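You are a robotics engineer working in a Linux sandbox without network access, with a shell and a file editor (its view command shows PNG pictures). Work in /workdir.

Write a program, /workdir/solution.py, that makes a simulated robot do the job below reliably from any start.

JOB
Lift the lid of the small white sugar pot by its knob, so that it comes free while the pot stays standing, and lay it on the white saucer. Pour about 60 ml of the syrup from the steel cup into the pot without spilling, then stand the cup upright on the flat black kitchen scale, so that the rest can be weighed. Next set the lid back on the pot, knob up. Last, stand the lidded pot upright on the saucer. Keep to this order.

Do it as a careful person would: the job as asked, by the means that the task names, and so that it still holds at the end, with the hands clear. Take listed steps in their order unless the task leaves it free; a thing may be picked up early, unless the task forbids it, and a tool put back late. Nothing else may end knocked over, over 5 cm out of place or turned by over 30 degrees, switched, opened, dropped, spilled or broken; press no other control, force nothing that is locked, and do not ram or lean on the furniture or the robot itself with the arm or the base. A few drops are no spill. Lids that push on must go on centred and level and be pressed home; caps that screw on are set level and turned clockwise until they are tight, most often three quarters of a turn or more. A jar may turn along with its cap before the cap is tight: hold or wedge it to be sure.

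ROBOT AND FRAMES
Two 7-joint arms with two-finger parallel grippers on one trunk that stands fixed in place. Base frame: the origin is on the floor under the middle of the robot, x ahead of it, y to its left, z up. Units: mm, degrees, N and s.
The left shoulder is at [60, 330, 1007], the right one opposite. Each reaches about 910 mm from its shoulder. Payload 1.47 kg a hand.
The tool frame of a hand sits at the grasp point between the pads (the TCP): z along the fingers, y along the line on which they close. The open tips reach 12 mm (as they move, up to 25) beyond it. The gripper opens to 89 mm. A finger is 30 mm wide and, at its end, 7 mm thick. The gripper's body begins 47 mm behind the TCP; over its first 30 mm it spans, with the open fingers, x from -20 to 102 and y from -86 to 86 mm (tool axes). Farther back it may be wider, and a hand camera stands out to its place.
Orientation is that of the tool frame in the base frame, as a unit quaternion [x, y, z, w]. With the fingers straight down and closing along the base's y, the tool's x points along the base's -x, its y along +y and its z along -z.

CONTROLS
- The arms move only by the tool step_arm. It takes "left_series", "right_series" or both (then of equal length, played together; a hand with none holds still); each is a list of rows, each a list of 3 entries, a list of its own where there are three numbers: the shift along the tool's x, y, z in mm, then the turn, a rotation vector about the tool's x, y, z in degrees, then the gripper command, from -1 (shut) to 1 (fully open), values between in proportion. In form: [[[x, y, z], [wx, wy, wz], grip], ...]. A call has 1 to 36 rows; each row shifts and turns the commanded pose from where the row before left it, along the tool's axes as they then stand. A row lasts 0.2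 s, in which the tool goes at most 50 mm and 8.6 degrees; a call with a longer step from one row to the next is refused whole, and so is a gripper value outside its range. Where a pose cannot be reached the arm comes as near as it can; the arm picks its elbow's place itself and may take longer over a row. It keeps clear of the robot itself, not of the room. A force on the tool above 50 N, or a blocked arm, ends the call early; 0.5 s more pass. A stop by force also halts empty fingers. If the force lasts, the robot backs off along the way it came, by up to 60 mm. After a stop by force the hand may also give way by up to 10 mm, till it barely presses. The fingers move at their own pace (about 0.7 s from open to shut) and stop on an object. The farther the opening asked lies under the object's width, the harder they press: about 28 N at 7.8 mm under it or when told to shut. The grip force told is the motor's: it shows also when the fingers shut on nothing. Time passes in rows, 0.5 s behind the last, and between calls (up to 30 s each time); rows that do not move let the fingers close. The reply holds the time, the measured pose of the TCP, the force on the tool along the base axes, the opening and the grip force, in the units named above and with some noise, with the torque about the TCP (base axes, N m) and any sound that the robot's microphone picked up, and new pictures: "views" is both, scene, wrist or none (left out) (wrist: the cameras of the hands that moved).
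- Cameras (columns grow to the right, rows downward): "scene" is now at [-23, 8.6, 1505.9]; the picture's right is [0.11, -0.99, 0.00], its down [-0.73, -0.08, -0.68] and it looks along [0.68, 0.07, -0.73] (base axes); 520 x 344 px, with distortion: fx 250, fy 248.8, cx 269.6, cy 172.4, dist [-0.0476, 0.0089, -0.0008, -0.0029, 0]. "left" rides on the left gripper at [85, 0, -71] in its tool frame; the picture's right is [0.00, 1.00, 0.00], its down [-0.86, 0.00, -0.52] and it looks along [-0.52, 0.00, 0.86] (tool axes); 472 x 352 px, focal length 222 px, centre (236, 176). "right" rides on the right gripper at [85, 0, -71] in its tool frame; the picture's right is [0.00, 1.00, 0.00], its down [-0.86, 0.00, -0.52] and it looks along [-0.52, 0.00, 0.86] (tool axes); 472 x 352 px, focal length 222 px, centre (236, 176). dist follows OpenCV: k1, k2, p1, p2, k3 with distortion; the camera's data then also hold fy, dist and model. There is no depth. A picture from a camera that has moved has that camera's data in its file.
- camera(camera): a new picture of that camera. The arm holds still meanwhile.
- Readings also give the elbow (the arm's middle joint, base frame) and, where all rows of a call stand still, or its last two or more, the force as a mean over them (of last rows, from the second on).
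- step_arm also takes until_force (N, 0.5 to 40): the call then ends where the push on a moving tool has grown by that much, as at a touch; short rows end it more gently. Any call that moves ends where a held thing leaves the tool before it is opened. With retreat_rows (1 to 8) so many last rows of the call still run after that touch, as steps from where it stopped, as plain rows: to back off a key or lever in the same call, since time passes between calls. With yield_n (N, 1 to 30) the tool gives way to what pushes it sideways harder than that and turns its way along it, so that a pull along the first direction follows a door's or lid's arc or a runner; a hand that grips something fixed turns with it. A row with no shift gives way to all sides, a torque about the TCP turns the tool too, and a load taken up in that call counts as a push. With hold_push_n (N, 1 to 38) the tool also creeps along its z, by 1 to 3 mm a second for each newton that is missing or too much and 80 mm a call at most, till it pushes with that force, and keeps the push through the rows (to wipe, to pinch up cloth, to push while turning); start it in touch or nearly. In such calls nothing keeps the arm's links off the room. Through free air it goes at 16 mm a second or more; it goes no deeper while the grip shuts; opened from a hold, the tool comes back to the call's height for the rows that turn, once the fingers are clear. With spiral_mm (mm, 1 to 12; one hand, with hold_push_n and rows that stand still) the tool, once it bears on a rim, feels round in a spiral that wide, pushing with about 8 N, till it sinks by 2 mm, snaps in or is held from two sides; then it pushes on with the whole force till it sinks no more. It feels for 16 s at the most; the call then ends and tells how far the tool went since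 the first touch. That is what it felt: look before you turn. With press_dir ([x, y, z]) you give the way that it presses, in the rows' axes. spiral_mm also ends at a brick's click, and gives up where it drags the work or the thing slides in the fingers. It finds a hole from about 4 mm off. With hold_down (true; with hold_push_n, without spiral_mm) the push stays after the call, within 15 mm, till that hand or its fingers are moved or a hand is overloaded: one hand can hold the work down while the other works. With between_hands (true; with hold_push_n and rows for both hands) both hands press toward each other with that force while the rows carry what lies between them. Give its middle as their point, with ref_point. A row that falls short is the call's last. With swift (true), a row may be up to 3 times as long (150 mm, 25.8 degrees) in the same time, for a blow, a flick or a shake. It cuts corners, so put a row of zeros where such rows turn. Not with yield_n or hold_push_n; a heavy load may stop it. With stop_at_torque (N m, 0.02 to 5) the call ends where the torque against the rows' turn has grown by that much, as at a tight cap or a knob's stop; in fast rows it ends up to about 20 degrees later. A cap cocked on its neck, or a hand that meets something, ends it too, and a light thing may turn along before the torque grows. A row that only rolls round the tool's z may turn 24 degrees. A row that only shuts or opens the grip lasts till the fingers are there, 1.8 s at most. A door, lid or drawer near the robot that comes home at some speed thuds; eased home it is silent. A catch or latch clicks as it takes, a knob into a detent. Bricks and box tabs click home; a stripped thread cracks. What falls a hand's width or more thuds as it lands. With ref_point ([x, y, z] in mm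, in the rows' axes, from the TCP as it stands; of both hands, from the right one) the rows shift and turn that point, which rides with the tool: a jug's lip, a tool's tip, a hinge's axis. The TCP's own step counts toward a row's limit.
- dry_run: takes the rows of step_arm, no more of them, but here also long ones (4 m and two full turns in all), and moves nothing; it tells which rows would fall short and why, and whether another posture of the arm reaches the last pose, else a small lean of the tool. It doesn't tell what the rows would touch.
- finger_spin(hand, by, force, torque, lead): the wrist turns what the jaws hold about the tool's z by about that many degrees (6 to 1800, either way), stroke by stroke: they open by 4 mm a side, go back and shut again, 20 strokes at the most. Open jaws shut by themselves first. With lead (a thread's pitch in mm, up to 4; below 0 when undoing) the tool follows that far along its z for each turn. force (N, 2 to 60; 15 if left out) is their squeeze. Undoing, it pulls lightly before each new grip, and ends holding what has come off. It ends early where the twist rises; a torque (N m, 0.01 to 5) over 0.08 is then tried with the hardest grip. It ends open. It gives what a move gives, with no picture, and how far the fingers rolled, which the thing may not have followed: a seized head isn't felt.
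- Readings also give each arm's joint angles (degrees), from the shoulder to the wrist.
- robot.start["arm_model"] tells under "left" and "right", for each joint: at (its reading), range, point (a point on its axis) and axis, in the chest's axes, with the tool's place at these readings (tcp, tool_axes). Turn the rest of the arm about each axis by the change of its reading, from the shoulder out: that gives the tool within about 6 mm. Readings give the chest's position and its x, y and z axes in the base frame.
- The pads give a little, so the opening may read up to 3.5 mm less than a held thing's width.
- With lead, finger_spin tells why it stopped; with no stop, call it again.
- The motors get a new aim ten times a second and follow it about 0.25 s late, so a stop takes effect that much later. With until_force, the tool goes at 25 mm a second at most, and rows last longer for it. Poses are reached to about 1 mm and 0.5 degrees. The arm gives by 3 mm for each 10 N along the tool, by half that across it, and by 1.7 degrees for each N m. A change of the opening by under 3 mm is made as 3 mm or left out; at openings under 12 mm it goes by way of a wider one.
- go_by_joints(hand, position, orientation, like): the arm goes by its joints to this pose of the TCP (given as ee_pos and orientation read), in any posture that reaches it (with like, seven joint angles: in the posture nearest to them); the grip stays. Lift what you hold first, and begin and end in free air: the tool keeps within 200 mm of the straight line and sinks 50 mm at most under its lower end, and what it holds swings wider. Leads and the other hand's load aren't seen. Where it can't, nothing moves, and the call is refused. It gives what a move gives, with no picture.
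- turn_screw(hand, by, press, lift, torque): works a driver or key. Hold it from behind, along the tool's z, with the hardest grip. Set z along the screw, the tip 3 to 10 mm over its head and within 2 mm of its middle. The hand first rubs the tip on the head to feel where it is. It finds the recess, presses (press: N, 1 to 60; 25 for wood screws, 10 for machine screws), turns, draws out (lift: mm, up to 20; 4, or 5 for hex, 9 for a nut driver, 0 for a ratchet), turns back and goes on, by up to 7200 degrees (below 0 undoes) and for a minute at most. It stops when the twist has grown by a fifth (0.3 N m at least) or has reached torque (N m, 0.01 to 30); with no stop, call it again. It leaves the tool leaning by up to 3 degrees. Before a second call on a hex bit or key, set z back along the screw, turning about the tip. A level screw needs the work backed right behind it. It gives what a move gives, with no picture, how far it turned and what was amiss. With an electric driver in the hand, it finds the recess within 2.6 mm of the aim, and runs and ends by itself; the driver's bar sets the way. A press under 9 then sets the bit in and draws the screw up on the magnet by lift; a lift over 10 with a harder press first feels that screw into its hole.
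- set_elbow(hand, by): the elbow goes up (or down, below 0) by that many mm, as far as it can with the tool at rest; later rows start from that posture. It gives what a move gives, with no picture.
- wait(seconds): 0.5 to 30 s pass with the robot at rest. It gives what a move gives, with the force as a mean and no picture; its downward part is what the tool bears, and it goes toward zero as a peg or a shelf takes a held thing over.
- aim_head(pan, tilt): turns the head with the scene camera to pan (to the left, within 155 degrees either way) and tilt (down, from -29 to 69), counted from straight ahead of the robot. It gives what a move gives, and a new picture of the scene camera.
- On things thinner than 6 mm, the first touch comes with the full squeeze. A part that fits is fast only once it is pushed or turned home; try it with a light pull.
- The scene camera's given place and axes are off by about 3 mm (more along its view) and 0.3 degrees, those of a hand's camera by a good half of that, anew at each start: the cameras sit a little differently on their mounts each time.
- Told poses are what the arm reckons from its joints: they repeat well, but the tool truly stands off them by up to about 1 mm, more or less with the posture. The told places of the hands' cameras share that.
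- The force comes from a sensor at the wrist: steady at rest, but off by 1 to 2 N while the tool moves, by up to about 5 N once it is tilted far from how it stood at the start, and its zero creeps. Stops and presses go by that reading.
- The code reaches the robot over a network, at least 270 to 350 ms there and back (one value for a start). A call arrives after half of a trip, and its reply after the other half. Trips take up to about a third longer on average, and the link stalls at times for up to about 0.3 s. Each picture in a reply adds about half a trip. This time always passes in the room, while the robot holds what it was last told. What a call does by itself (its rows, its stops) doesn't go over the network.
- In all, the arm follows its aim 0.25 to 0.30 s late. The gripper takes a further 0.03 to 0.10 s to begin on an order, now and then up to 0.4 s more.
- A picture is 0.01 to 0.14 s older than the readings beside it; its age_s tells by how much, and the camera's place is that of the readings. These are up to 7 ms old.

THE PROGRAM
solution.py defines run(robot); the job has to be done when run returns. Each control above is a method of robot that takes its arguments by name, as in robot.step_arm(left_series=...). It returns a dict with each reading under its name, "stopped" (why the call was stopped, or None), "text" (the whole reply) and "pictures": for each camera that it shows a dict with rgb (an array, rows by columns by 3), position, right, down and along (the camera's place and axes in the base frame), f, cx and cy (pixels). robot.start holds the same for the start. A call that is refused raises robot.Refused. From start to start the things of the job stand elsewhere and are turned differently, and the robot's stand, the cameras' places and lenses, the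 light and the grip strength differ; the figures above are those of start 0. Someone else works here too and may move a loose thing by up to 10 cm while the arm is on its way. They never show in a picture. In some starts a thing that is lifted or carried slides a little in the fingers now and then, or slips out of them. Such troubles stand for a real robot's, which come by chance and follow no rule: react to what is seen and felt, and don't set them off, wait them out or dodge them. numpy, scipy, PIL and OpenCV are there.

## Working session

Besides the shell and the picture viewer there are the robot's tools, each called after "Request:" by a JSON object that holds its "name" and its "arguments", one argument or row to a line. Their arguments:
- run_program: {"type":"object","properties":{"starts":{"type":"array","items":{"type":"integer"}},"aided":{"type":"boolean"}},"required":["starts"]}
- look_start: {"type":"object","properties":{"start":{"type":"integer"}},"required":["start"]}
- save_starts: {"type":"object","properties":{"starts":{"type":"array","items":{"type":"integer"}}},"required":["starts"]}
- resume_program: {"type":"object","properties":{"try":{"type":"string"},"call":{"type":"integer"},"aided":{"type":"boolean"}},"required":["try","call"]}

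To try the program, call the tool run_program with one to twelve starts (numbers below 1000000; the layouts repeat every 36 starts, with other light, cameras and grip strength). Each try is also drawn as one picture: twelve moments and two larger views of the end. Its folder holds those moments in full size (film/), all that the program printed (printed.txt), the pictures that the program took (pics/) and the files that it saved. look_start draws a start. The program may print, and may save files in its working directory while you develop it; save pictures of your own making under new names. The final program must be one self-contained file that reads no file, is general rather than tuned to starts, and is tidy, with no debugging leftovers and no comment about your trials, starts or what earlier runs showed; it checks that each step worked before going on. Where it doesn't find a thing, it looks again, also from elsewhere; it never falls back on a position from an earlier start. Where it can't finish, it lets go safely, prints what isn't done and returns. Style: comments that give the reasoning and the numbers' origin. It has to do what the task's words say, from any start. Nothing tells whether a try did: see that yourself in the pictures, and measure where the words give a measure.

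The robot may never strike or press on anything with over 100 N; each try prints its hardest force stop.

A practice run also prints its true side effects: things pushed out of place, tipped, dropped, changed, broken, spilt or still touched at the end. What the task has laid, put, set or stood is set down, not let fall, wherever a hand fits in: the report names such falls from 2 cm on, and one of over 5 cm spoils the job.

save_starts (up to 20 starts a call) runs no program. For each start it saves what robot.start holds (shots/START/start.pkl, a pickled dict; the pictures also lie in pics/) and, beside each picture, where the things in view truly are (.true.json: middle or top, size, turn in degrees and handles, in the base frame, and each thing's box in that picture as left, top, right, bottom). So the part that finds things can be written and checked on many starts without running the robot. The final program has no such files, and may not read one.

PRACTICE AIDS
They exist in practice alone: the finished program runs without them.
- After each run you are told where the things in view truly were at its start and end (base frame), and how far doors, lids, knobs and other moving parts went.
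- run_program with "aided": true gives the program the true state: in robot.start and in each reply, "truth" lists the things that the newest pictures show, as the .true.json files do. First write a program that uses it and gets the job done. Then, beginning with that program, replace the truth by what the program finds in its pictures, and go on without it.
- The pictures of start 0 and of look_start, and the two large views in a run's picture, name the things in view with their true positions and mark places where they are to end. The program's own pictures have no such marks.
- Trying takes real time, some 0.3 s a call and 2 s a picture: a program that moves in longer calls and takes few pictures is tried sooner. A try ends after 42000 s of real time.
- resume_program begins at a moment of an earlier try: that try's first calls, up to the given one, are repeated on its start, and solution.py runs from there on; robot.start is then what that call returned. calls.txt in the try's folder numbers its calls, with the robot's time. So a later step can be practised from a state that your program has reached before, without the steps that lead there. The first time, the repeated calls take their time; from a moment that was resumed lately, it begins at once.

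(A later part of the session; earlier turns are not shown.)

View /tmp/a.png

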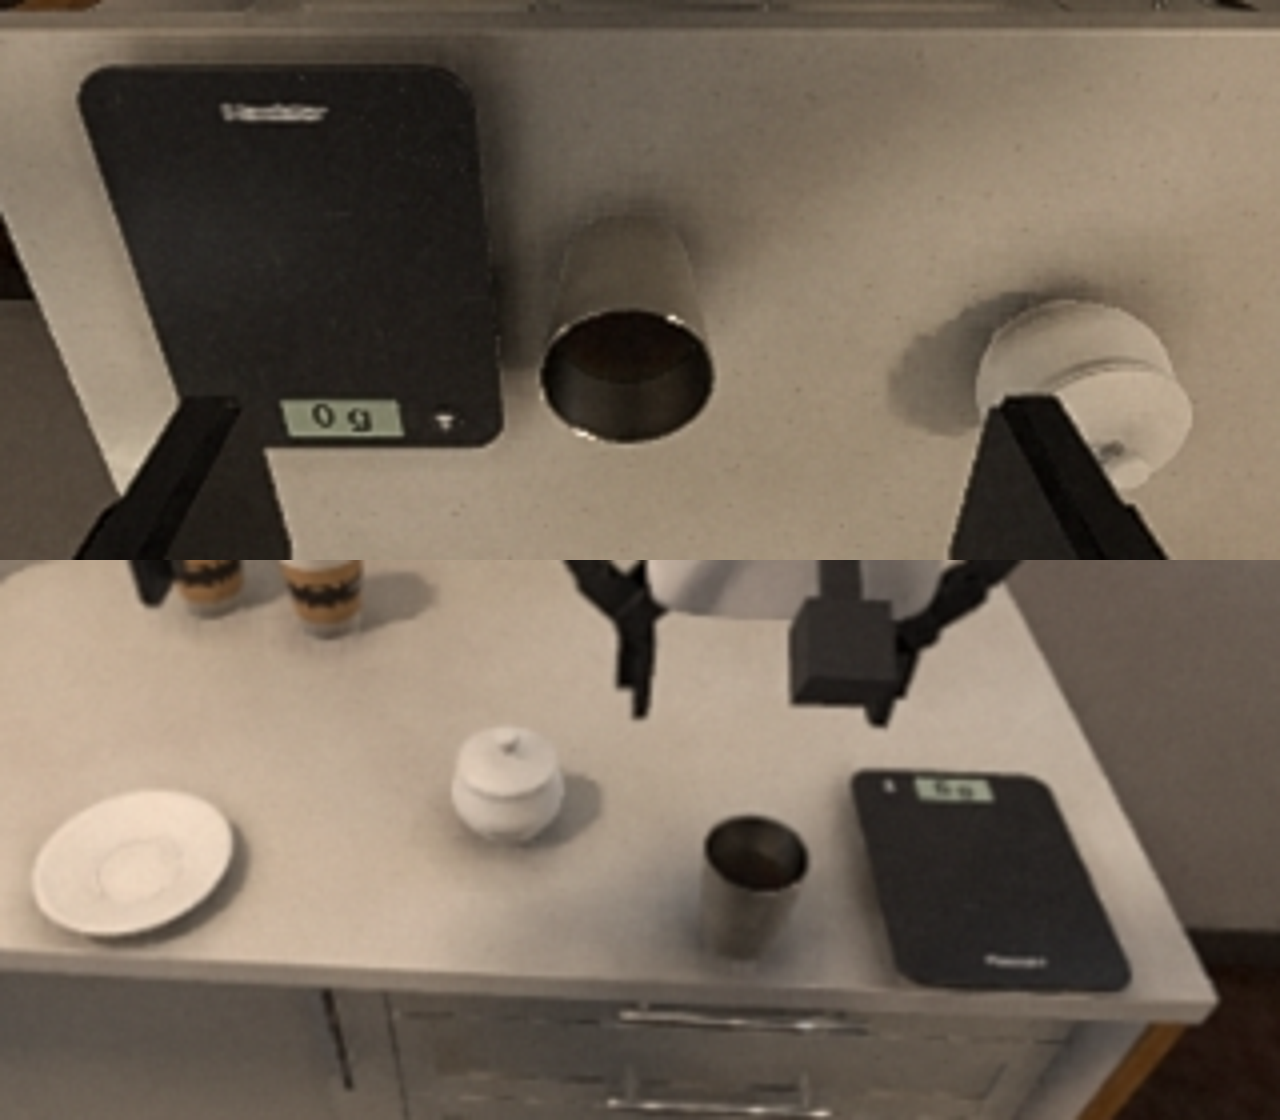

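```bash
mkdir -p /workdir/dev; cd /workdir/dev; cat > xlib.py <<'E'
import numpy as np, pickle, time
from scipy.spatial.transform import Rotation as Rot
np.set_printoptions(precision=2,suppress=True,linewidth=200)
def Rz(a): return Rot.from_euler('z',a,degrees=True).as_matrix()
def Ry(a): return Rot.from_euler('y',a,degrees=True).as_matrix()
def Rx(a): return Rot.from_euler('x',a,degrees=True).as_matrix()
DOWN=np.diag([-1.,1,-1])
def ori(yaw,pitch=0,flip=False):
    # yaw: heading; pitch: lean of the fingers toward the heading; flip: camera on the far/upper side
    R=Rz(yaw)@Ry(-pitch)@DOWN
    return R@Rz(180) if flip else R
CAM=np.array([85.,0,-71]); ALONG=np.array([-0.5185,0,0.855])
class X:
    def __init__(s,robot):
        s.r=robot; s.last=robot.start; s.g={h:robot.start[h+'_width']/44.4-1 for h in('left','right')}; s.truth={}
        s.g={h:(1. if v>0.97 else -1.) for h,v in s.g.items()}
        s.upd(robot.start)
    def upd(s,o):
        for t in o.get('truth',[]) or []:
            s.truth[t['name']]=t
        if 'left_ee_pos' in o or 'right_ee_pos' in o: s.last={**s.last,**o}
        return o
    def pose(s,h):
        return np.array(s.last[h+'_ee_pos'],float),Rot.from_quat(s.last[h+'_orientation']).as_matrix()
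    def rows(s,h,p1,R1,v=40,w=8,g=None,frm=None):
        p0,R0=frm or s.pose(h)
        if R1 is None: R1=R0
        rv=Rot.from_matrix(R0.T@R1).as_rotvec(degrees=True)
        n=int(max(1,np.ceil(np.linalg.norm(p1-p0)/v),np.ceil(np.linalg.norm(rv)/w)))
        out=[];R=R0
        for i in range(n):
            out.append([list(map(float,R.T@(p1-p0)/n)),list(map(float,rv/n)),float(s.g[h] if g is None else g)])
            R=R@Rot.from_rotvec(rv/n,degrees=True).as_matrix()
        return out
    def move(s,h,p1,R1=None,v=40,w=8,g=None,views='none',quiet=False,**kw):
        p1=np.array(p1,float)
        if g is not None: s.g[h]=g
        rows=s.rows(h,p1,R1,v,w)
        while rows:
            o=s.upd(s.r.step_arm(**{h+'_series':rows[:36]},views=views if len(rows)<=36 else 'none',**kw)); rows=rows[36:]
            if o['stopped']: break
        if not quiet: s.show(h,o,'move err %s'%(s.pose(h)[0]-p1))
        return o
    def show(s,h,o,tag=''):
        print('t%.1f'%o['t'],h,tag,'p',o[h+'_ee_pos'],'F',o[h+'_wrist_force'],'T',o[h+'_ft_torque'],'w',o[h+'_width'],o[h+'_gripper_force'],'q',o[h+'_joint angles'],o['stopped'] or '')
    def grip(s,h,g,n=1,views='none'):
        s.g[h]=g
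        o=s.upd(s.r.step_arm(**{h+'_series':[[[0,0,0],[0,0,0],g]]*n},views=views)); s.show(h,o,'grip'); return o
    def cam(s,c):
        return s.upd(s.r.camera(camera=c))
    def look(s,h,tgt,R,d,off=(0,0,0)):
        c=np.array(tgt,float)-R@ALONG*d
        return s.move(h,c-R@CAM+off,R,views='wrist')
E
cat > e1.py <<'E'
def run(robot):
    x=X(robot)
    print(x.truth.keys())
    o=robot.wait(seconds=1); print(o['text']); print(o.keys())
    for i in range(6):
        o=robot.wait(seconds=1); print(o['t'],o['left_wrist_force'],o['left_ft_torque'],o['right_wrist_force'],o['right_ft_torque'])
    pot=np.array(x.truth['sugar bowl']['centre']); cup=np.array(x.truth['steel grounds cup']['centre']); sau=np.array(x.truth['saucer']['centre'])
    x.move('right',[400,-300,1200],ori(0))
    x.move('left',[500,200,1150],ori(0))
    o=x.look('left',pot+[0,0,20],ori(0),240); print(o['text'])
    x.look('left',pot+[0,0,20],ori(0,-31),240)
    x.look('left',pot+[0,0,20],ori(-45,20),240)
    x.look('left',pot+[0,0,20],ori(-45,40),240)
    x.move('left',[450,300,1150],ori(0))
    x.look('left',sau,ori(0,-20),220)
    x.look('left',sau,ori(0,20),240)
    x.move('left',[400,400,1200],ori(0))
    x.look('right',cup+[0,0,20],ori(0),240)
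    x.look('right',cup+[0,0,20],ori(0,-31),220)
    x.look('right',cup+[0,0,20],ori(30,35),240)
    x.move('right',[400,-300,1200],ori(0))
    o=robot.dry_run(right_series=x.rows('right',np.array([1200,-100,1000.]),ori(0),v=300)); print(o)
    x.cam('scene')
E
cat > mk.sh <<'E'
#!/bin/bash
cat /workdir/dev/xlib.py /workdir/dev/$1 > /workdir/solution.py
E
chmod +x mk.sh; ./mk.sh e1.py
```

```text
(no output)
```

Request:
{"name": "run_program", "arguments": {
  "starts": [0],
  "aided": true
}}

```text
start 0: the program ran to its end; ended at 45 s after 23 calls; force stops 0; side effects: none; picture: runs/003_start0/film.png
truly, at the start (base frame, mm): sugar bowl lid middle [580.0, 100.0, 976.0], turned 0.0 degrees; saucer middle [536.0, 367.0, 910.0], turned 99.0 degrees; steel grounds cup middle [531.0, -120.0, 943.0], turned -66.0 degrees; sugar bowl middle [580.0, 100.0, 932.0], turned 0.0 degrees; kitchen scale pan top [512.0, -270.0, 918.0], turned 90.0 degrees; kitchen scale middle [530.0, -270.0, 909.0], turned 90.0 degrees; kitchen scale tare button middle [616.0, -215.0, 919.0], slid to -0.0 (shut 0.0, open 2.0)
truly, at the end (base frame, mm): sugar bowl lid middle [580.0, 100.0, 976.0], turned 0.0 degrees; saucer middle [536.0, 367.0, 910.0], turned 99.0 degrees; steel grounds cup middle [531.0, -120.0, 943.0], turned -66.0 degrees; sugar bowl middle [580.0, 100.0, 932.0], turned 0.0 degrees; kitchen scale pan top [512.0, -270.0, 918.0], turned 90.0 degrees; kitchen scale middle [530.0, -270.0, 909.0], turned 90.0 degrees; kitchen scale tare button middle [616.0, -215.0, 919.0], slid to -0.0 (shut 0.0, open 2.0)
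truly, parts that move: kitchen scale tare button slides from 0 (shut) to 2 (open) mm: -0 at the start, -0 to -0 on the way, -0 at the end; top near back drawers near drawer slides from 0 (shut) to 475 (open) mm: 0 at the start, 0 to 0 on the way, 0 at the end
T [-0.11, 0.01, 0.03] w 88.8 0.1 q [-50.0, 40.4, 73.4, 75.4, -31.8, 110.0, -160.9] 
t31.8 left move err [-0.34 -0.4  -0.32] p [452.7, 366.6, 1022.3] F [-1.1, 0.0, -0.2] T [0.01, -0.15, 0.01] w 88.8 0.1 q [-120.6, 54.5, 130.9, 139.8, -49.3, 67.1, -147.3] 
t33.8 left move err [0.6 0.9 0. ] p [400.6, 400.9, 1200.0] F [-0.3, -0.1, 0.1] T [0.02, -0.03, -0.01] w 88.8 0.1 q [-112.8, 37.8, 134.7, 95.4, -27.4, 110.8, -162.1] 
t36.7 right move err [ 0.24 -0.9   0.6 ] p [491.8, -120.9, 1097.8] F [0.1, 0.0, -0.3] T [0.0, 0.02, 0.01] w 88.8 0.1 q [52.9, 0.7, -27.2, 94.7, 0.3, 84.7, -154.4] 
t38.5 right move err [-15.79  -0.3    2.75] p [550.6, -120.3, 1081.1] F [-0.4, -0.8, -0.8] T [0.11, -0.03, -0.05] w 88.8 0.0 q [24.2, 49.8, -23.0, 23.6, 26.2, 131.7, -161.6] 
t42.3 right move err [-0.66  1.74 -0.31] p [435.7, -172.9, 1050.0] F [0.9, 0.1, 0.6] T [-0.05, 0.16, 0.04] w 88.8 0.1 q [49.4, -42.8, -26.1, 150.2, -24.4, 35.7, -170.0] 
t44.5 right move err [1.  0.4 1.5] p [401.0, -299.6, 1201.5] F [0.3, -0.2, 0.2] T [0.01, 0.02, 0.0] w 88.8 0.0 q [47.6, -24.6, -28.7, 97.7, -12.0, 103.8, -161.6] 
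{'stopped': None, 'text': 'right hand would fall short: row 1, 2, 3 (row 1: the arm is stretched; short by 9.0 mm and 0.0 degrees; no clear posture reaches the last pose from here)', 'right hand would fall short': 'row 1, 2, 3 (row 1: the arm is stretched; short by 9.0 mm and 0.0 degrees; no clear posture reaches the last pose from here)', 'truth': [{'name': 'sugar bowl lid', 'centre': [580.0, 100.0, 976.0], 'size': [78.0, 78.0, 36.0], 'yaw': 0.0, 'tilt': 0, 'foot_top_z': [958.0, 994.0], 'handles': [[580.0, 100.0, 990.0]]}, {'name': 'saucer', 'centre': [536.0, 367.0, 910.0], 'size': [150.0, 148.0, 20.0], 'yaw': 99.0, 'tilt': 0, 'foot_top_z': [900.0, 920.0]}, {'name': 'steel grounds cup', 'centre': [531.0, -120.0, 943.0], 'size': [74.0, 72.0, 85.0], 'yaw': -66.0, 'tilt': 0, 'foot_top_z': [900.0, 985.0]}, {'name': 'sugar bowl', 'centre': [580.0, 100.0, 932.0], 'size': [89.0, 89.0, 65.0], 'yaw': 0.0, 'tilt': 0, 'foot_top_z': [900.0, 965.0]}, {'name': 'kitchen scale pan', 'top': [512.0, -270.0, 918.0], 'size': [146.0, 140.0], 'yaw': 90.0}, {'name': 'kitchen scale', 'centre': [530.0, -270.0, 909.0], 'size': [170.0, 220.0, 18.0], 'yaw': 90.0, 'tilt': 0, 'foot_top_z': [900.0, 918.0]}, {'name': 'kitchen scale tare button', 'centre': [616.0, -215.0, 919.0], 'handles': [[616.0, -215.0, 921.0]], 'moves': 'slides', 'axis': [0.0, 0.0, -1.0], 'now': -0.0, 'shut_open': [0.0, 2.0]}], 'pictures': {}}
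```

```bash
cd /workdir; ls runs/003_start0 runs/003_start0/pics | head -60; cut -c1-220 runs/003_start0/printed.txt | head -75; cat > dev/mont.py <<'E'
import sys
from PIL import Image, ImageDraw
# usage: mont.py out cols scale files...
out,cols,sc=sys.argv[1],int(sys.argv[2]),float(sys.argv[3]); fs=sys.argv[4:]
ims=[Image.open(f).convert('RGB') for f in fs]
w=int(max(i.width for i in ims)*sc);h=int(max(i.height for i in ims)*sc)
W=Image.new('RGB',(w*cols,h*((len(ims)+cols-1)//cols)))
for k,i in enumerate(ims):
    i=i.resize((int(i.width*sc),int(i.height*sc)),Image.BICUBIC)
    ImageDraw.Draw(i).text((3,3),fs[k].split('/')[-1],fill=(0,255,0))
    W.paste(i,(w*(k%cols),h*(k//cols)))
W.save(out)
E
python3 dev/mont.py /tmp/a.png 3 1 $(ls runs/003_start0/pics/*.png | grep -v 000_)
```

```text
runs/003_start0:
calls.txt
film
film.png
pics
printed.txt
solution.py

runs/003_start0/pics:
000_left.json
000_left.png
000_right.json
000_right.png
000_scene.json
000_scene.png
013_left.json
013_left.png
014_left.json
014_left.png
015_left.json
015_left.png
017_left.json
017_left.png
019_left.json
019_left.png
021_left.json
021_left.png
023_right.json
023_right.png
025_right.json
025_right.png
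026_right.json
026_right.png
030_scene.json
030_scene.png
dict_keys(['sugar bowl lid', 'saucer', 'steel grounds cup', 'sugar bowl', 'kitchen scale pan', 'kitchen scale', 'kitchen scale tare button'])
t: 1.7
left_ee_pos: [311.7, 237.2, 1268.0]
left_orientation: [0.0, 1.0, 0.0, 0.001]
left_wrist_force: [0.0, -0.1, 0.0]
left_mean force: [-0.02, 0.01, -0.02]
left_ft_torque: [0.01, -0.01, 0.0]
left_width: 88.8
left_gripper_force: 0.0
left_joint angles: [55.5, -28.6, -18.8, 89.2, -10.1, 117.6, -145.8]
left_elbow: [19.0, 419.0, 1288.1]
right_ee_pos: [371.9, -122.3, 1198.4]
right_orientation: [0.0, 1.0, 0.0, 0.0]
right_wrist_force: [-0.1, 0.0, -0.1]
right_mean force: [-0.01, -0.06, 0.0]
right_ft_torque: [0.0, -0.02, 0.0]
right_width: 88.8
right_gripper_force: 0.0
right_joint angles: [56.1, -15.4, -17.5, 93.4, -4.7, 101.3, -141.7]
right_elbow: [57.0, -363.0, 1303.0]
chest position: [0.0, -0.1, 1007.0]
chest axes: [[1.0, 0.0, 0.0], [0.0, 1.0, 0.0], [0.0, 0.0, 1.0]]
head pan, tilt: [6.3, 47.2]
dict_keys(['stopped', 'text', 't', 'left_ee_pos', 'left_orientation', 'left_wrist_force', 'left_mean force', 'left_ft_torque', 'left_width', 'left_gripper_force', 'left_joint angles', 'left_elbow', 'right_ee_pos', 'right
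3.6 [-0.1, 0.0, -0.1] [0.0, -0.01, 0.0] [0.1, 0.0, -0.2] [0.01, 0.01, 0.0]
5.5 [0.0, 0.0, 0.0] [0.0, 0.0, 0.0] [0.1, 0.0, 0.1] [0.0, 0.01, 0.0]
7.3 [0.0, -0.1, 0.0] [0.02, 0.0, 0.0] [-0.1, -0.1, 0.2] [0.02, -0.02, 0.0]
9.1 [-0.2, -0.1, -0.2] [0.01, -0.03, 0.0] [0.0, -0.1, 0.0] [0.01, -0.01, 0.0]
10.9 [-0.1, 0.1, 0.1] [-0.02, -0.02, 0.0] [0.1, 0.0, -0.2] [0.01, 0.02, 0.0]
12.7 [-0.2, -0.1, 0.0] [0.01, -0.03, 0.0] [-0.1, -0.1, 0.1] [0.02, -0.02, 0.0]
t14.6 right move err [-0.2 -0.1  0.2] p [399.8, -300.1, 1200.2] F [0.4, 0.2, 0.0] T [-0.02, 0.06, 0.0] w 88.8 0.0 q [48.8, -25.1, -29.5, 98.1, -12.3, 103.8, -161.3] 
t16.7 left move err [-0.2  0.   0.5] p [499.8, 200.0, 1150.5] F [-0.7, -0.2, 0.1] T [0.03, -0.12, 0.01] w 88.8 0.1 q [53.2, -1.8, -35.8, 88.3, -1.1, 93.2, -162.7] 
t18.4 left move err [ 0.34 -0.2  -0.6 ] p [540.9, 99.8, 1085.6] F [-1.0, 0.3, -0.1] T [-0.05, -0.15, 0.0] w 88.8 0.0 q [52.8, 13.1, -32.0, 83.3, 6.8, 85.6, -159.1] 
t: 18.4
left_ee_pos: [540.9, 99.8, 1085.6]
left_orientation: [0.0, 1.0, 0.001, 0.0]
left_wrist_force: [-1.0, 0.3, -0.1]
left_ft_torque: [-0.05, -0.15, 0.0]
left_width: 88.8
left_gripper_force: 0.0
left_joint angles: [52.8, 13.1, -32.0, 83.3, 6.8, 85.6, -159.1]
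left_elbow: [149.0, 259.1, 1282.0]
right_ee_pos: [399.6, -300.1, 1200.2]
right_orientation: [0.0, 1.0, 0.0, 0.0]
right_wrist_force: [0.4, -0.2, -0.2]
right_ft_torque: [0.02, 0.05, 0.0]
right_width: 88.8
right_gripper_force: 0.0
right_joint angles: [48.8, -25.2, -29.4, 98.1, -12.4, 103.9, -161.3]
right_elbow: [24.8, -410.1, 1291.9]
left joints allow a turn about the tool's z of: [10.0, -360.0]
chest position: [0.0, -0.1, 1007.0]
chest axes: [[1.0, 0.0, 0.0], [0.0, 1.0, 0.0], [0.0, 0.0, 1.0]]
head pan, tilt: [6.3, 47.2]
t20.1 left move err [-37.31   0.2   -1.74] p [578.0, 100.2, 1085.6] F [-0.5, -0.2, 0.1] T [0.02, -0.08, -0.01] w 88.8 0.1 q [28.5, 47.0, -26.3, 27.9, 24.7, 122.1, -161.8] 
t23.3 left move err [-0.44  0.54  0.58] p [520.9, 159.2, 1065.2] F [-0.4, 0.6, -0.3] T [-0.08, -0.07, -0.01] w 88.8 0.1 q [-75.9, 45.1, 114.5, 116.6, -41.8, 66.8, -175.2] 
t24.9 left move err [ 0.06 -0.76  0.25] p [497.7, 181.6, 1029.7] F [-0.8, 0.1, -0.2] T [0.0, -0.09, 0.05] w 88.8 0.1 q [-91.9, 63.6, 115.9, 140.6, -60.9, 44.9, -168.8] 
t27.5 left move err [-0.6 -0.5  0.1] p [449.4, 299.5, 1150.1] F [-0.3, -0.3, 0.3] T [0.05, -0.05, 0.0] w 88.8 0.1 q [-95.0, 35.3, 126.7, 100.5, -28.4, 100.9, -148.4] 
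t29.5 left move err [ 0.77  0.6  -0.38] p [549.5, 367.6, 1029.6] F [-0.1, 0.7, -0.8] T [-0.11, 0.01, 0.03] w 88.8 0.1 q [-50.0, 40.4, 73.4, 75.4, -31.8, 110.0, -160.9] 
t31.8 left move err [-0.34 -0.4  -0.32] p [452.7, 366.6, 1022.3] F [-1.1, 0.0, -0.2] T [0.01, -0.15, 0.01] w 88.8 0.1 q [-120.6, 54.5, 130.9, 139.8, -49.3, 67.1, -147.3] 
t33.8 left move err [0.6 0.9 0. ] p [400.6, 400.9, 1200.0] F [-0.3, -0.1, 0.1] T [0.02, -0.03, -0.01] w 88.8 0.1 q [-112.8, 37.8, 134.7, 95.4, -27.4, 110.8, -162.1] 
t36.7 right move err [ 0.24 -0.9   0.6 ] p [491.8, -120.9, 1097.8] F [0.1, 0.0, -0.3] T [0.0, 0.02, 0.01] w 88.8 0.1 q [52.9, 0.7, -27.2, 94.7, 0.3, 84.7, -154.4] 
t38.5 right move err [-15.79  -0.3    2.75] p [550.6, -120.3, 1081.1] F [-0.4, -0.8, -0.8] T [0.11, -0.03, -0.05] w 88.8 0.0 q [24.2, 49.8, -23.0, 23.6, 26.2, 131.7, -161.6] 
t42.3 right move err [-0.66  1.74 -0.31] p [435.7, -172.9, 1050.0] F [0.9, 0.1, 0.6] T [-0.05, 0.16, 0.04] w 88.8 0.1 q [49.4, -42.8, -26.1, 150.2, -24.4, 35.7, -170.0] 
t44.5 right move err [1.  0.4 1.5] p [401.0, -299.6, 1201.5] F [0.3, -0.2, 0.2] T [0.01, 0.02, 0.0] w 88.8 0.0 q [47.6, -24.6, -28.7, 97.7, -12.0, 103.8, -161.6] 
{'stopped': None, 'text': 'right hand would fall short: row 1, 2, 3 (row 1: the arm is stretched; short by 9.0 mm and 0.0 degrees; no clear posture reaches the last pose from here)', 'right hand would fall short': 'row 1
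```

View /tmp/a.png

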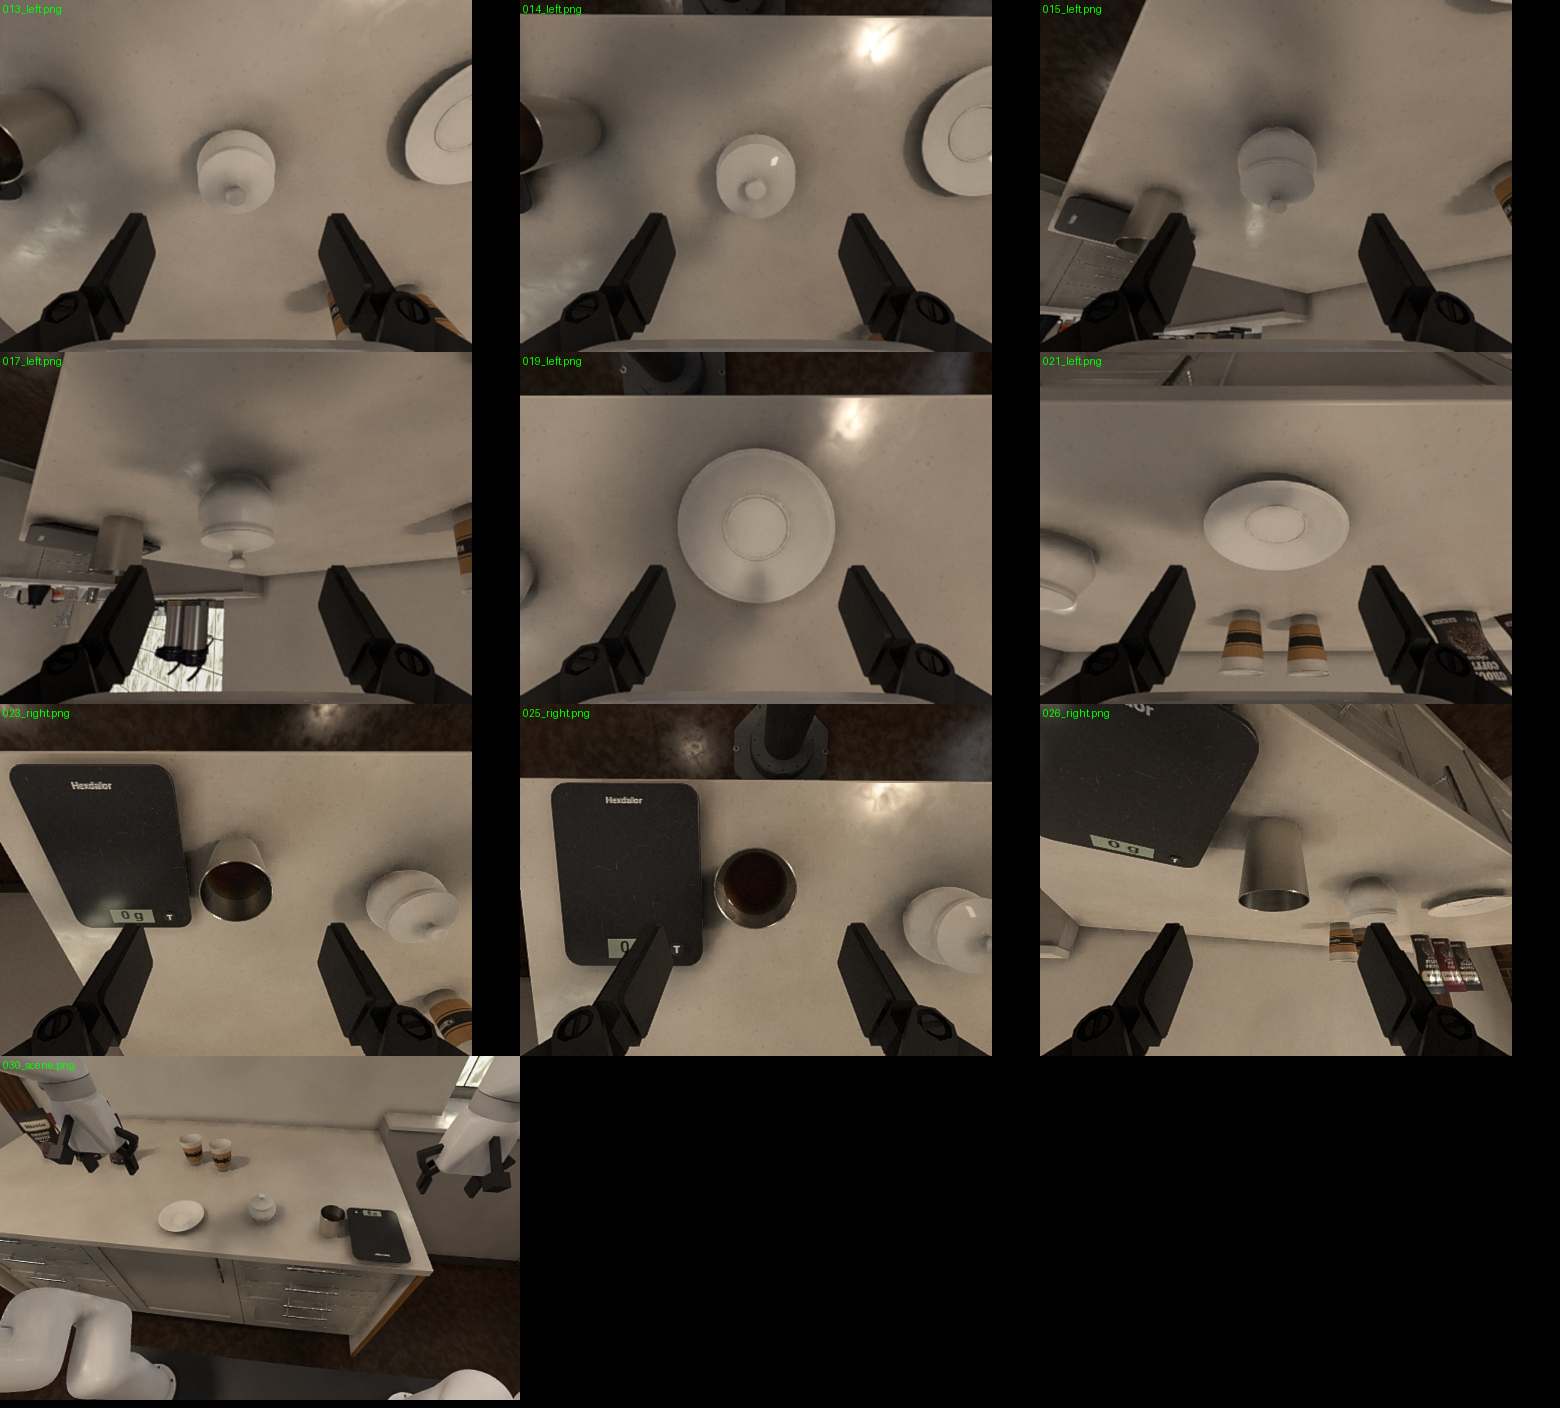

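```bash
cd /workdir; cat > dev/vt.py <<'E'
import numpy as np, json, cv2
from PIL import Image
def load(path):
    path=path.replace('.png','').replace('.json','')
    d=json.load(open(path+'.json')); d={k:(np.array(v) if isinstance(v,list) else v) for k,v in d.items()}
    d['rgb']=np.array(Image.open(path+'.png').convert('RGB')); return d
def proj(c,P):
    P=np.asarray(P,float)-c['position']; z=P@c['along']; x=P@c['right']/z; y=P@c['down']/z
    if 'dist' in c:
        k1,k2,p1,p2,k3=c['dist']; r2=x*x+y*y; g=1+k1*r2+k2*r2**2+k3*r2**3
        x,y=x*g+2*p1*x*y+p2*(r2+2*x*x),y*g+p1*(r2+2*y*y)+2*p2*x*y
    return np.stack([c['f']*x+c['cx'],c.get('fy',c['f'])*y+c['cy']],-1)
def sample(c,P):
    uv=(proj(c,P)-0.5).astype(np.float32)
    return cv2.remap(c['rgb'],uv[...,0],uv[...,1],cv2.INTER_CUBIC)
def sideview(c,xy,w=60,z0=890,z1=1010,s=6,gain=1.6):
    d=np.array([*xy,0])-c['position']; d[2]=0; d/=np.linalg.norm(d); e=np.array([d[1],-d[0],0])
    u,z=np.meshgrid(np.arange(-w,w,1/s),np.arange(z1,z0,-1/s))
    P=np.array([*xy,0])+u[...,None]*e+z[...,None]*np.array([0,0,1.])
    im=np.clip((sample(c,P).astype(float)-30)*gain,0,255).astype(np.uint8).copy()
    for zz in range(z0,z1,10):
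        for uu in range(-w,w,10): cv2.circle(im,(int((uu+w)*s),int((z1-zz)*s)),1,(255,0,0),-1)
        cv2.putText(im,str(zz),(0,int((z1-zz)*s)),0,0.4,(0,255,0))
    for uu in range(-w,w,10): cv2.putText(im,str(uu),(int((uu+w)*s)-8,12),0,0.4,(0,255,0))
    return im
def topview(c,xy,z,w=60,s=5,gain=1.6):
    u,v=np.meshgrid(np.arange(w,-w,-1/s),np.arange(w,-w,-1/s))
    P=np.stack([xy[0]+v,xy[1]+u,z+0*u],-1)
    im=np.clip((sample(c,P).astype(float))*gain,0,255).astype(np.uint8).copy()
    for a in range(-w,w,10):
        for b in range(-w,w,10): cv2.circle(im,(int((a+w)*s),int((b+w)*s)),1,(255,0,0),-1)
    return im
def save(im,p='/tmp/a.png'): Image.fromarray(im).save(p)
E
cd dev; python3 - <<'E'
from vt import *
r='../runs/003_start0/pics/'
a=sideview(load(r+'017_left'),(580,100)); b=sideview(load(r+'026_right'),(531,-120))
print(load(r+'017_left')['position'],load(r+'026_right')['position'])
save(np.hstack([a,b]))
E
cd ..; python3 - <<'E'
import json,numpy as np
for s in range(36):
    T={}
    for c in ['scene','left','right']:
        for t in json.load(open(f'shots/{s}/pics/000_{c}.true.json'))['things']:
            T.setdefault(t['name'],t)
    P={n:np.array(T[k].get('centre',T[k].get('top'))[:2]) for n,k in [('pot','sugar bowl'),('cup','steel grounds cup'),('sau','saucer'),('pan','kitchen scale pan')]}
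    print(s,' '.join(f"{n} L{np.linalg.norm(p-[60,330]):.0f} R{np.linalg.norm(p-[60,-330]):.0f}" for n,p in P.items()),'pc %.0f ps %.0f cs %.0f'%tuple(np.linalg.norm(P[a]-P[b]) for a,b in[('pot','cup'),('pot','sau'),('cup','pan')]))
E
```

```text
[ 419.9  260.5 1029.4] [ 339.7 -227.4 1058.4]
0 pot L569 R675 cup L651 R516 sau L477 R844 pan L751 R456 pc 225 ps 271 cs 151
1 pot L636 R809 cup L549 R694 sau L717 R1010 pan L752 R572 pc 119 ps 215 cs 319
2 pot L625 R849 cup L440 R664 sau L575 R938 pan L712 R591 pc 214 ps 175 cs 336
3 pot L570 R676 cup L592 R487 sau L508 R876 pan L752 R457 pc 211 ps 286 cs 187
4 pot L621 R886 cup L601 R735 sau L462 R844 pan L680 R611 pc 176 ps 177 cs 203
5 pot L577 R632 cup L610 R447 sau L427 R790 pan L783 R437 pc 208 ps 295 cs 194
6 pot L570 R676 cup L815 R729 sau L622 R870 pan L752 R457 pc 263 ps 205 cs 293
7 pot L527 R690 cup L676 R761 sau L551 R884 pan L696 R441 pc 150 ps 219 cs 374
8 pot L621 R876 cup L616 R731 sau L712 R1126 pan L688 R606 pc 176 ps 291 cs 201
9 pot L770 R811 cup L870 R832 sau L787 R952 pan L919 R649 pc 119 ps 178 cs 302
10 pot L737 R822 cup L777 R692 sau L720 R1035 pan L871 R635 pc 200 ps 318 cs 177
11 pot L691 R714 cup L760 R665 sau L499 R764 pan L872 R552 pc 127 ps 262 cs 254
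12 pot L687 R719 cup L894 R820 sau L738 R915 pan L865 R552 pc 211 ps 217 cs 334
13 pot L593 R696 cup L666 R558 sau L549 R869 pan L768 R483 pc 204 ps 243 cs 172
14 pot L627 R842 cup L546 R589 sau L704 R1050 pan L719 R587 pc 257 ps 232 cs 191
15 pot L549 R659 cup L777 R729 sau L432 R810 pan L739 R435 pc 234 ps 265 cs 326
16 pot L683 R853 cup L573 R569 sau L506 R801 pan L784 R622 pc 286 ps 190 cs 217
17 pot L607 R659 cup L659 R485 sau L555 R859 pan L803 R471 pc 219 ps 275 cs 170
18 pot L624 R857 cup L654 R710 sau L618 R975 pan L705 R595 pc 206 ps 168 cs 171
19 pot L690 R833 cup L964 R872 sau L461 R816 pan L805 R615 pc 343 ps 275 cs 258
20 pot L585 R689 cup L803 R715 sau L625 R913 pan L762 R474 pc 244 ps 251 cs 267
21 pot L628 R835 cup L761 R896 sau L501 R933 pan L725 R584 pc 138 ps 277 cs 364
22 pot L591 R644 cup L677 R537 sau L531 R842 pan L792 R452 pc 179 ps 273 cs 197
23 pot L549 R707 cup L838 R776 sau L434 R786 pan L711 R464 pc 311 ps 195 cs 317
24 pot L578 R729 cup L588 R642 sau L422 R838 pan L731 R493 pc 105 ps 281 cs 272
25 pot L550 R708 cup L757 R711 sau L484 R849 pan L712 R465 pc 242 ps 222 cs 263
26 pot L682 R856 cup L541 R755 sau L581 R926 pan L781 R624 pc 142 ps 211 cs 384
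27 pot L650 R776 cup L616 R586 sau L597 R962 pan L789 R560 pc 201 ps 297 cs 213
28 pot L571 R724 cup L636 R570 sau L661 R937 pan L726 R487 pc 214 ps 219 cs 162
29 pot L620 R899 cup L465 R606 sau L519 R1005 pan L670 R619 pc 293 ps 287 cs 215
30 pot L586 R736 cup L782 R797 sau L629 R956 pan L737 R502 pc 207 ps 251 cs 328
31 pot L628 R837 cup L635 R726 sau L694 R1026 pan L723 R585 pc 142 ps 211 cs 234
32 pot L730 R816 cup L630 R514 sau L671 R935 pan L866 R628 pc 307 ps 222 cs 237
33 pot L552 R661 cup L837 R722 sau L568 R841 pan L741 R438 pc 305 ps 202 cs 293
34 pot L291 R833 cup L588 R979 sau L276 R928 pan L506 R675 pc 312 ps 227 cs 329
35 pot L644 R788 cup L563 R645 sau L574 R941 pan L774 R564 pc 144 ps 269 cs 292
```

View /tmp/a.png

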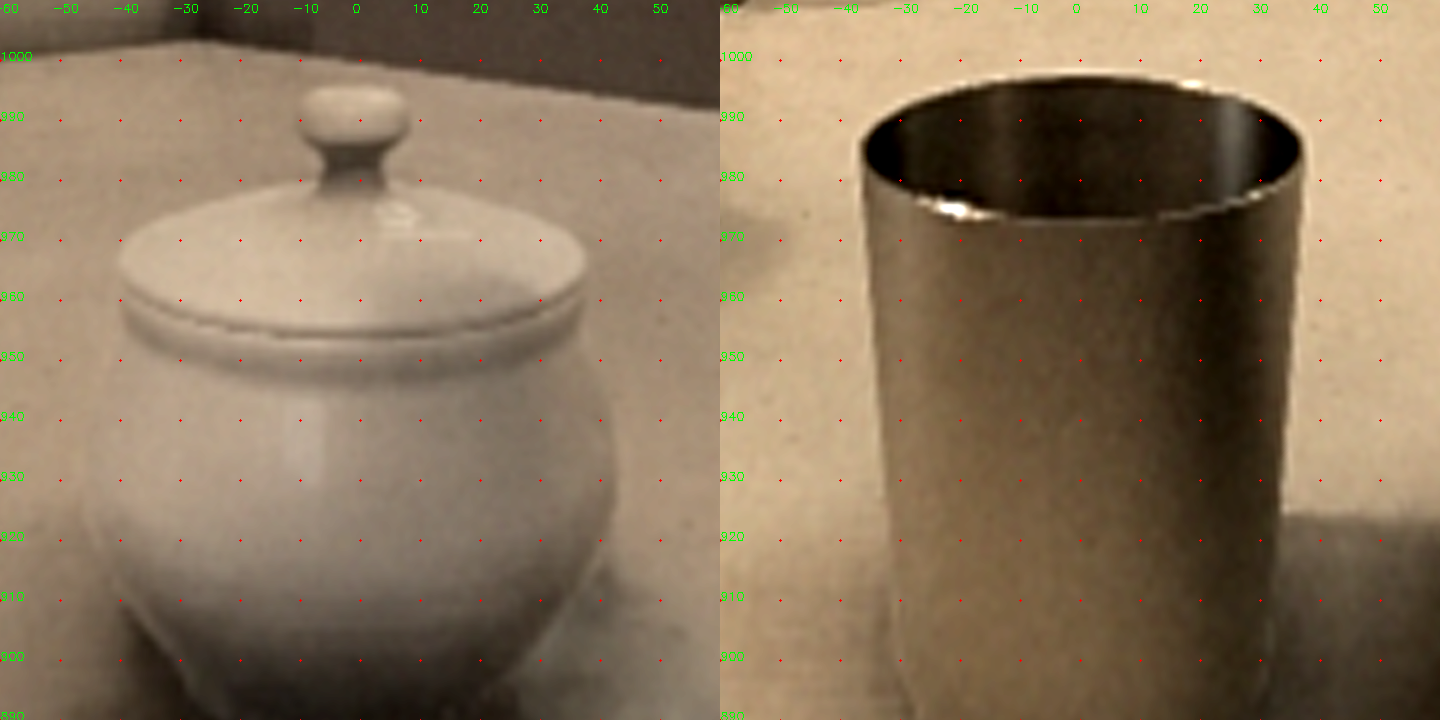

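```bash
cd /workdir/dev; cat > e2.py <<'E'
def run(robot):
    x=X(robot)
    def tr(*ns):
        for n in ns: t=x.truth[n]; print('   ',n,t['centre'],'tilt',t['tilt'],t['foot_top_z'],{k:v for k,v in t.items() if k not in('name','centre','tilt','foot_top_z','size','handles','box','yaw')})
    def wt(h,s=1.5):
        o=x.upd(robot.wait(seconds=s)); print('   mean',o[h+'_mean force'],'T',o[h+'_ft_torque'],o[h+'_ee_pos'],o[h+'_width']); return o
    L,P,C,S='sugar bowl lid','sugar bowl','steel grounds cup','saucer'
    pot=np.array(x.truth[P]['centre']); sau=np.array(x.truth[S]['centre'])
    x.move('right',[400,-300,1200],ori(0))
    R=ori(-24)
    x.move('left',[pot[0],pot[1],1060],R,g=-0.1,views='wrist'); wt('left')
    x.move('left',[pot[0],pot[1],1006],R,v=15,views='wrist'); wt('left')
    x.grip('left',-1,2,views='wrist'); wt('left'); tr(L,P)
    for i in range(5):
        x.move('left',x.pose('left')[0]+[0,0,3],R,v=2); wt('left',1)
    x.move('left',[pot[0],pot[1],1060],R,v=15,views='both'); wt('left'); tr(L,P)
    x.move('left',[sau[0],sau[1],1060],R,views='both'); wt('left'); tr(L,P)
    x.move('left',[sau[0],sau[1],975],R,v=15)
    x.move('left',[sau[0],sau[1],935],R,v=2,until_force=3,views='wrist'); wt('left'); tr(L,S)
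    x.grip('left',-0.1,2); 
    x.move('left',[sau[0],sau[1],1060],R,views='wrist',g=1); tr(L,S)
    x.look('left',pot+[0,0,20],R,200)
    x.look('left',pot+[0,0,20],ori(-24,-15),170)
    x.look('left',pot+[0,0,20],ori(-45,40),220)
    x.move('left',[450,300,1150],ori(0))
    x.look('left',sau+[0,0,10],ori(0,30),220)
    x.move('left',[400,400,1200],ori(0))
    x.cam('scene'); tr(L,P,C,S)
E
./mk.sh e2.py
```

```text
(no output)
```

Request:
{"name": "run_program", "arguments": {
  "starts": [0],
  "aided": true
}}

```text
start 0: the program ran to its end; ended at 66 s after 33 calls; force stops 0; side effects: none; picture: runs/004_start0/film.png
truly, at the start (base frame, mm): sugar bowl lid middle [580.0, 100.0, 976.0], turned 0.0 degrees; saucer middle [536.0, 367.0, 910.0], turned 99.0 degrees; steel grounds cup middle [531.0, -120.0, 943.0], turned -66.0 degrees; sugar bowl middle [580.0, 100.0, 932.0], turned 0.0 degrees; kitchen scale pan top [512.0, -270.0, 918.0], turned 90.0 degrees; kitchen scale middle [530.0, -270.0, 909.0], turned 90.0 degrees; kitchen scale tare button middle [616.0, -215.0, 919.0], slid to -0.0 (shut 0.0, open 2.0)
truly, at the end (base frame, mm): sugar bowl lid middle [537.0, 367.0, 924.0], turned 0.0 degrees; saucer middle [536.0, 367.0, 910.0], turned 99.0 degrees; steel grounds cup middle [531.0, -120.0, 943.0], turned -66.0 degrees; sugar bowl middle [580.0, 100.0, 932.0], turned 0.0 degrees; kitchen scale pan top [512.0, -270.0, 918.0], turned 90.0 degrees; kitchen scale middle [530.0, -270.0, 909.0], turned 90.0 degrees; kitchen scale tare button middle [616.0, -215.0, 919.0], slid to -0.0 (shut 0.0, open 2.0)
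truly, parts that move: kitchen scale tare button slides from 0 (shut) to 2 (open) mm: -0 at the start, -0 to -0 on the way, -0 at the end; top near back drawers near drawer slides from 0 (shut) to 475 (open) mm: 0 at the start, 0 to 0 on the way, 0 at the end; second near back drawers near drawer slides from 0 (shut) to 475 (open) mm: 0 at the start, 0 to 0 on the way, 0 at the end
lid [536.0, 366.0, 1031.0] tilt 1 [1012.0, 1049.0] {}
    sugar bowl [580.0, 100.0, 932.0] tilt 0 [900.0, 965.0] {}
t42.7 left move err [ 0.1 -0.1 -0.6] p [536.1, 366.9, 974.4] F [-0.6, -0.3, -0.6] T [0.05, -0.1, 0.0] w 19.5 28.2 q [-79.9, 53.8, 102.2, 110.2, -52.3, 87.3, -170.4] 
t46.0 left move err [ 0.3  0.1 19. ] p [536.3, 367.1, 954.0] F [-0.5, -0.3, 0.5] T [0.03, -0.08, 0.0] w 19.5 28.3 q [-79.5, 54.7, 100.0, 111.8, -53.5, 85.5, -169.9] stopped in row 13 (left hand): the force on the tool changed by as much as was asked; the commanded pose now lies on the row's line, as far along as the tool got
   mean [-0.42, -0.29, 0.11] T [0.08, -0.04, 0.0] [536.3, 367.1, 954.0] 19.5
    sugar bowl lid [537.0, 367.0, 924.0] tilt 0 [906.0, 943.0] {}
    saucer [536.0, 367.0, 910.0] tilt 0 [900.0, 920.0] {}
t50.0 left grip p [536.3, 367.1, 954.0] F [-0.1, 0.0, 0.1] T [0.0, -0.01, 0.0] w 40.5 0.1 q [-79.5, 54.8, 100.1, 111.8, -53.6, 85.5, -170.4] 
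t52.0 left move err [-0.8 -0.2  0.1] p [535.2, 366.8, 1060.1] F [-0.4, -0.3, 0.0] T [0.05, -0.07, 0.0] w 88.8 0.0 q [-78.1, 48.5, 107.3, 98.9, -46.0, 96.6, -173.8] 
    sugar bowl lid [537.0, 367.0, 924.0] tilt 0 [906.0, 942.0] {}
    saucer [536.0, 367.0, 910.0] tilt 0 [900.0, 920.0] {}
t54.5 left move err [ 0.38  0.69 -0.1 ] p [563.3, 108.3, 1051.9] F [0.0, -0.2, 0.1] T [0.03, -0.02, 0.0] w 88.8 0.0 q [-32.0, 43.0, 87.0, 82.0, -42.9, 94.0, -153.5] 
t56.4 left move err [-0.8  -0.91 -0.23] p [594.0, 92.5, 1024.4] F [-0.4, -0.3, -0.3] T [0.02, -0.04, -0.02] w 88.8 0.1 q [0.6, 55.1, 68.1, 42.0, -46.7, 117.0, -162.6] 
t59.2 left move err [0.47 0.23 0.88] p [511.5, 169.2, 1023.9] F [-0.1, -0.1, 0.2] T [0.04, 0.0, 0.0] w 88.8 0.0 q [-86.3, 64.4, 113.2, 137.9, -66.0, 46.4, -165.3] 
t61.8 left move err [ 0.4  0.3 -0.7] p [450.4, 300.3, 1149.3] F [0.0, -0.6, -0.1] T [0.08, -0.01, 0.0] w 88.8 0.1 q [-91.2, 38.4, 125.8, 100.1, -30.9, 102.5, -145.9] 
t63.5 left move err [ 0.03 -0.1   0.22] p [452.3, 366.9, 1007.1] F [-0.7, -0.5, 0.2] T [0.07, -0.07, 0.04] w 88.8 0.0 q [-118.0, 68.7, 127.9, 148.1, -66.4, 66.6, -138.8] 
t65.7 left move err [-1.8  1.2 -0.6] p [398.2, 401.2, 1199.4] F [-0.1, -0.2, 0.2] T [0.03, -0.03, 0.0] w 88.8 0.1 q [-105.4, 43.6, 134.6, 95.4, -32.3, 114.0, -156.4] 
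    sugar bowl lid [537.0, 367.0, 924.0] tilt 0 [906.0, 942.0] {}
    sugar bowl [580.0, 100.0, 932.0] tilt 0 [900.0, 965.0] {}
    steel grounds cup [531.0, -120.0, 943.0] tilt 0 [900.0, 985.0] {}
    saucer [536.0, 367.0, 910.0] tilt 0 [900.0, 920.0] {}
```

```bash
cd /workdir; sed 's/ q \[.*\]//' runs/004_start0/printed.txt | cut -c1-150 | head -28; python3 dev/mont.py /tmp/a.png 3 1 $(ls runs/004_start0/pics/*left.png | grep -v 000_ | tail -9)
```

```text
t1.7 right move err [-0.2 -0.1  0.3] p [399.8, -300.1, 1200.3] F [0.0, 0.1, 0.2] T [-0.03, 0.0, -0.01] w 88.8 0.0 
t5.1 left move err [-0.7 -0.6 -0.7] p [579.3, 99.4, 1059.3] F [-0.5, 0.0, -0.2] T [0.0, -0.07, 0.0] w 40.5 0.1 
   mean [-0.35, 0.06, -0.27] T [0.0, -0.07, 0.0] [579.4, 99.9, 1060.3] 40.5
t9.2 left move err [-0.1  0.8 -0.3] p [579.9, 100.8, 1005.7] F [-0.2, -0.2, 0.1] T [0.02, -0.03, 0.0] w 40.5 0.0 
   mean [-0.17, 0.01, -0.04] T [-0.02, -0.01, -0.01] [579.7, 100.7, 1005.5] 40.5
t13.4 left grip p [579.7, 100.7, 1005.5] F [-0.4, 0.2, -0.2] T [0.0, -0.05, 0.0] w 19.5 27.5 
   mean [-0.21, -0.06, -0.09] T [-0.01, -0.05, 0.0] [579.7, 100.7, 1005.5] 19.5
    sugar bowl lid [580.0, 101.0, 976.0] tilt 0 [958.0, 994.0] {}
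    sugar bowl [580.0, 100.0, 932.0] tilt 0 [900.0, 965.0] {}
t17.1 left move err [ 0.  -0.1 -0.2] p [579.7, 100.6, 1008.3] F [-0.6, -0.5, -0.7] T [0.08, -0.09, 0.0] w 19.5 28.0 
   mean [-0.42, -0.4, -0.74] T [0.07, -0.09, 0.0] [579.8, 100.4, 1008.3] 19.5
t20.3 left move err [ 0.3 -0.2 -0.1] p [580.1, 100.2, 1011.2] F [-0.6, -0.3, -0.8] T [0.03, -0.09, 0.0] w 19.5 28.0 
   mean [-0.61, -0.08, -0.7] T [0.02, -0.08, 0.0] [580.0, 100.3, 1011.0] 19.5
t23.4 left move err [-0.3 -0.3  0.7] p [579.7, 100.0, 1014.7] F [-0.3, 0.4, -1.0] T [-0.05, -0.04, 0.0] w 19.5 27.8 
   mean [-0.37, 0.34, -0.9] T [-0.06, -0.04, 0.0] [579.7, 100.1, 1014.5] 19.5
t26.6 left move err [ 0.3  0.1 -0.1] p [580.0, 100.2, 1017.4] F [-0.8, -0.1, -0.5] T [0.02, -0.12, 0.0] w 19.5 27.9 
   mean [-0.62, -0.04, -0.54] T [0.01, -0.12, 0.0] [580.1, 100.0, 1017.5] 19.5
t29.7 left move err [ 0.1 -0.1 -0.4] p [580.2, 99.9, 1020.1] F [-0.3, -0.1, -0.9] T [0.02, -0.05, 0.0] w 19.5 27.6 
   mean [-0.25, -0.18, -0.93] T [0.01, -0.05, 0.0] [580.2, 99.9, 1020.2] 19.5
t33.0 left move err [-0.2  0.2 -0.1] p [579.8, 100.2, 1059.9] F [-0.1, -0.1, -0.5] T [0.02, -0.03, 0.0] w 19.5 28.0 
   mean [-0.29, -0.11, -0.41] T [0.03, -0.04, 0.0] [579.8, 100.4, 1060.2] 19.5
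    sugar bowl lid [580.0, 101.0, 1031.0] tilt 0 [1013.0, 1049.0] {}
    sugar bowl [580.0, 100.0, 932.0] tilt 0 [900.0, 965.0] {}
t38.0 left move err [-0.9 -0.6  0.1] p [535.1, 366.4, 1060.1] F [-0.3, -0.5, -0.8] T [0.07, -0.05, 0.0] w 19.5 27.5 
   mean [-0.34, -0.4, -0.61] T [0.08, -0.06, 0.0] [535.3, 366.2, 1060.2] 19.5
    sugar bowl lid [536.0, 366.0, 1031.0] tilt 1 [1012.0, 1049.0] {}
    sugar bowl [580.0, 100.0, 932.0] tilt 0 [900.0, 965.0] {}
t42.7 left move err [ 0.1 -0.1 -0.6] p [536.1, 366.9, 974.4] F [-0.6, -0.3, -0.6] T [0.05, -0.1, 0.0] w 19.5 28.2 
```

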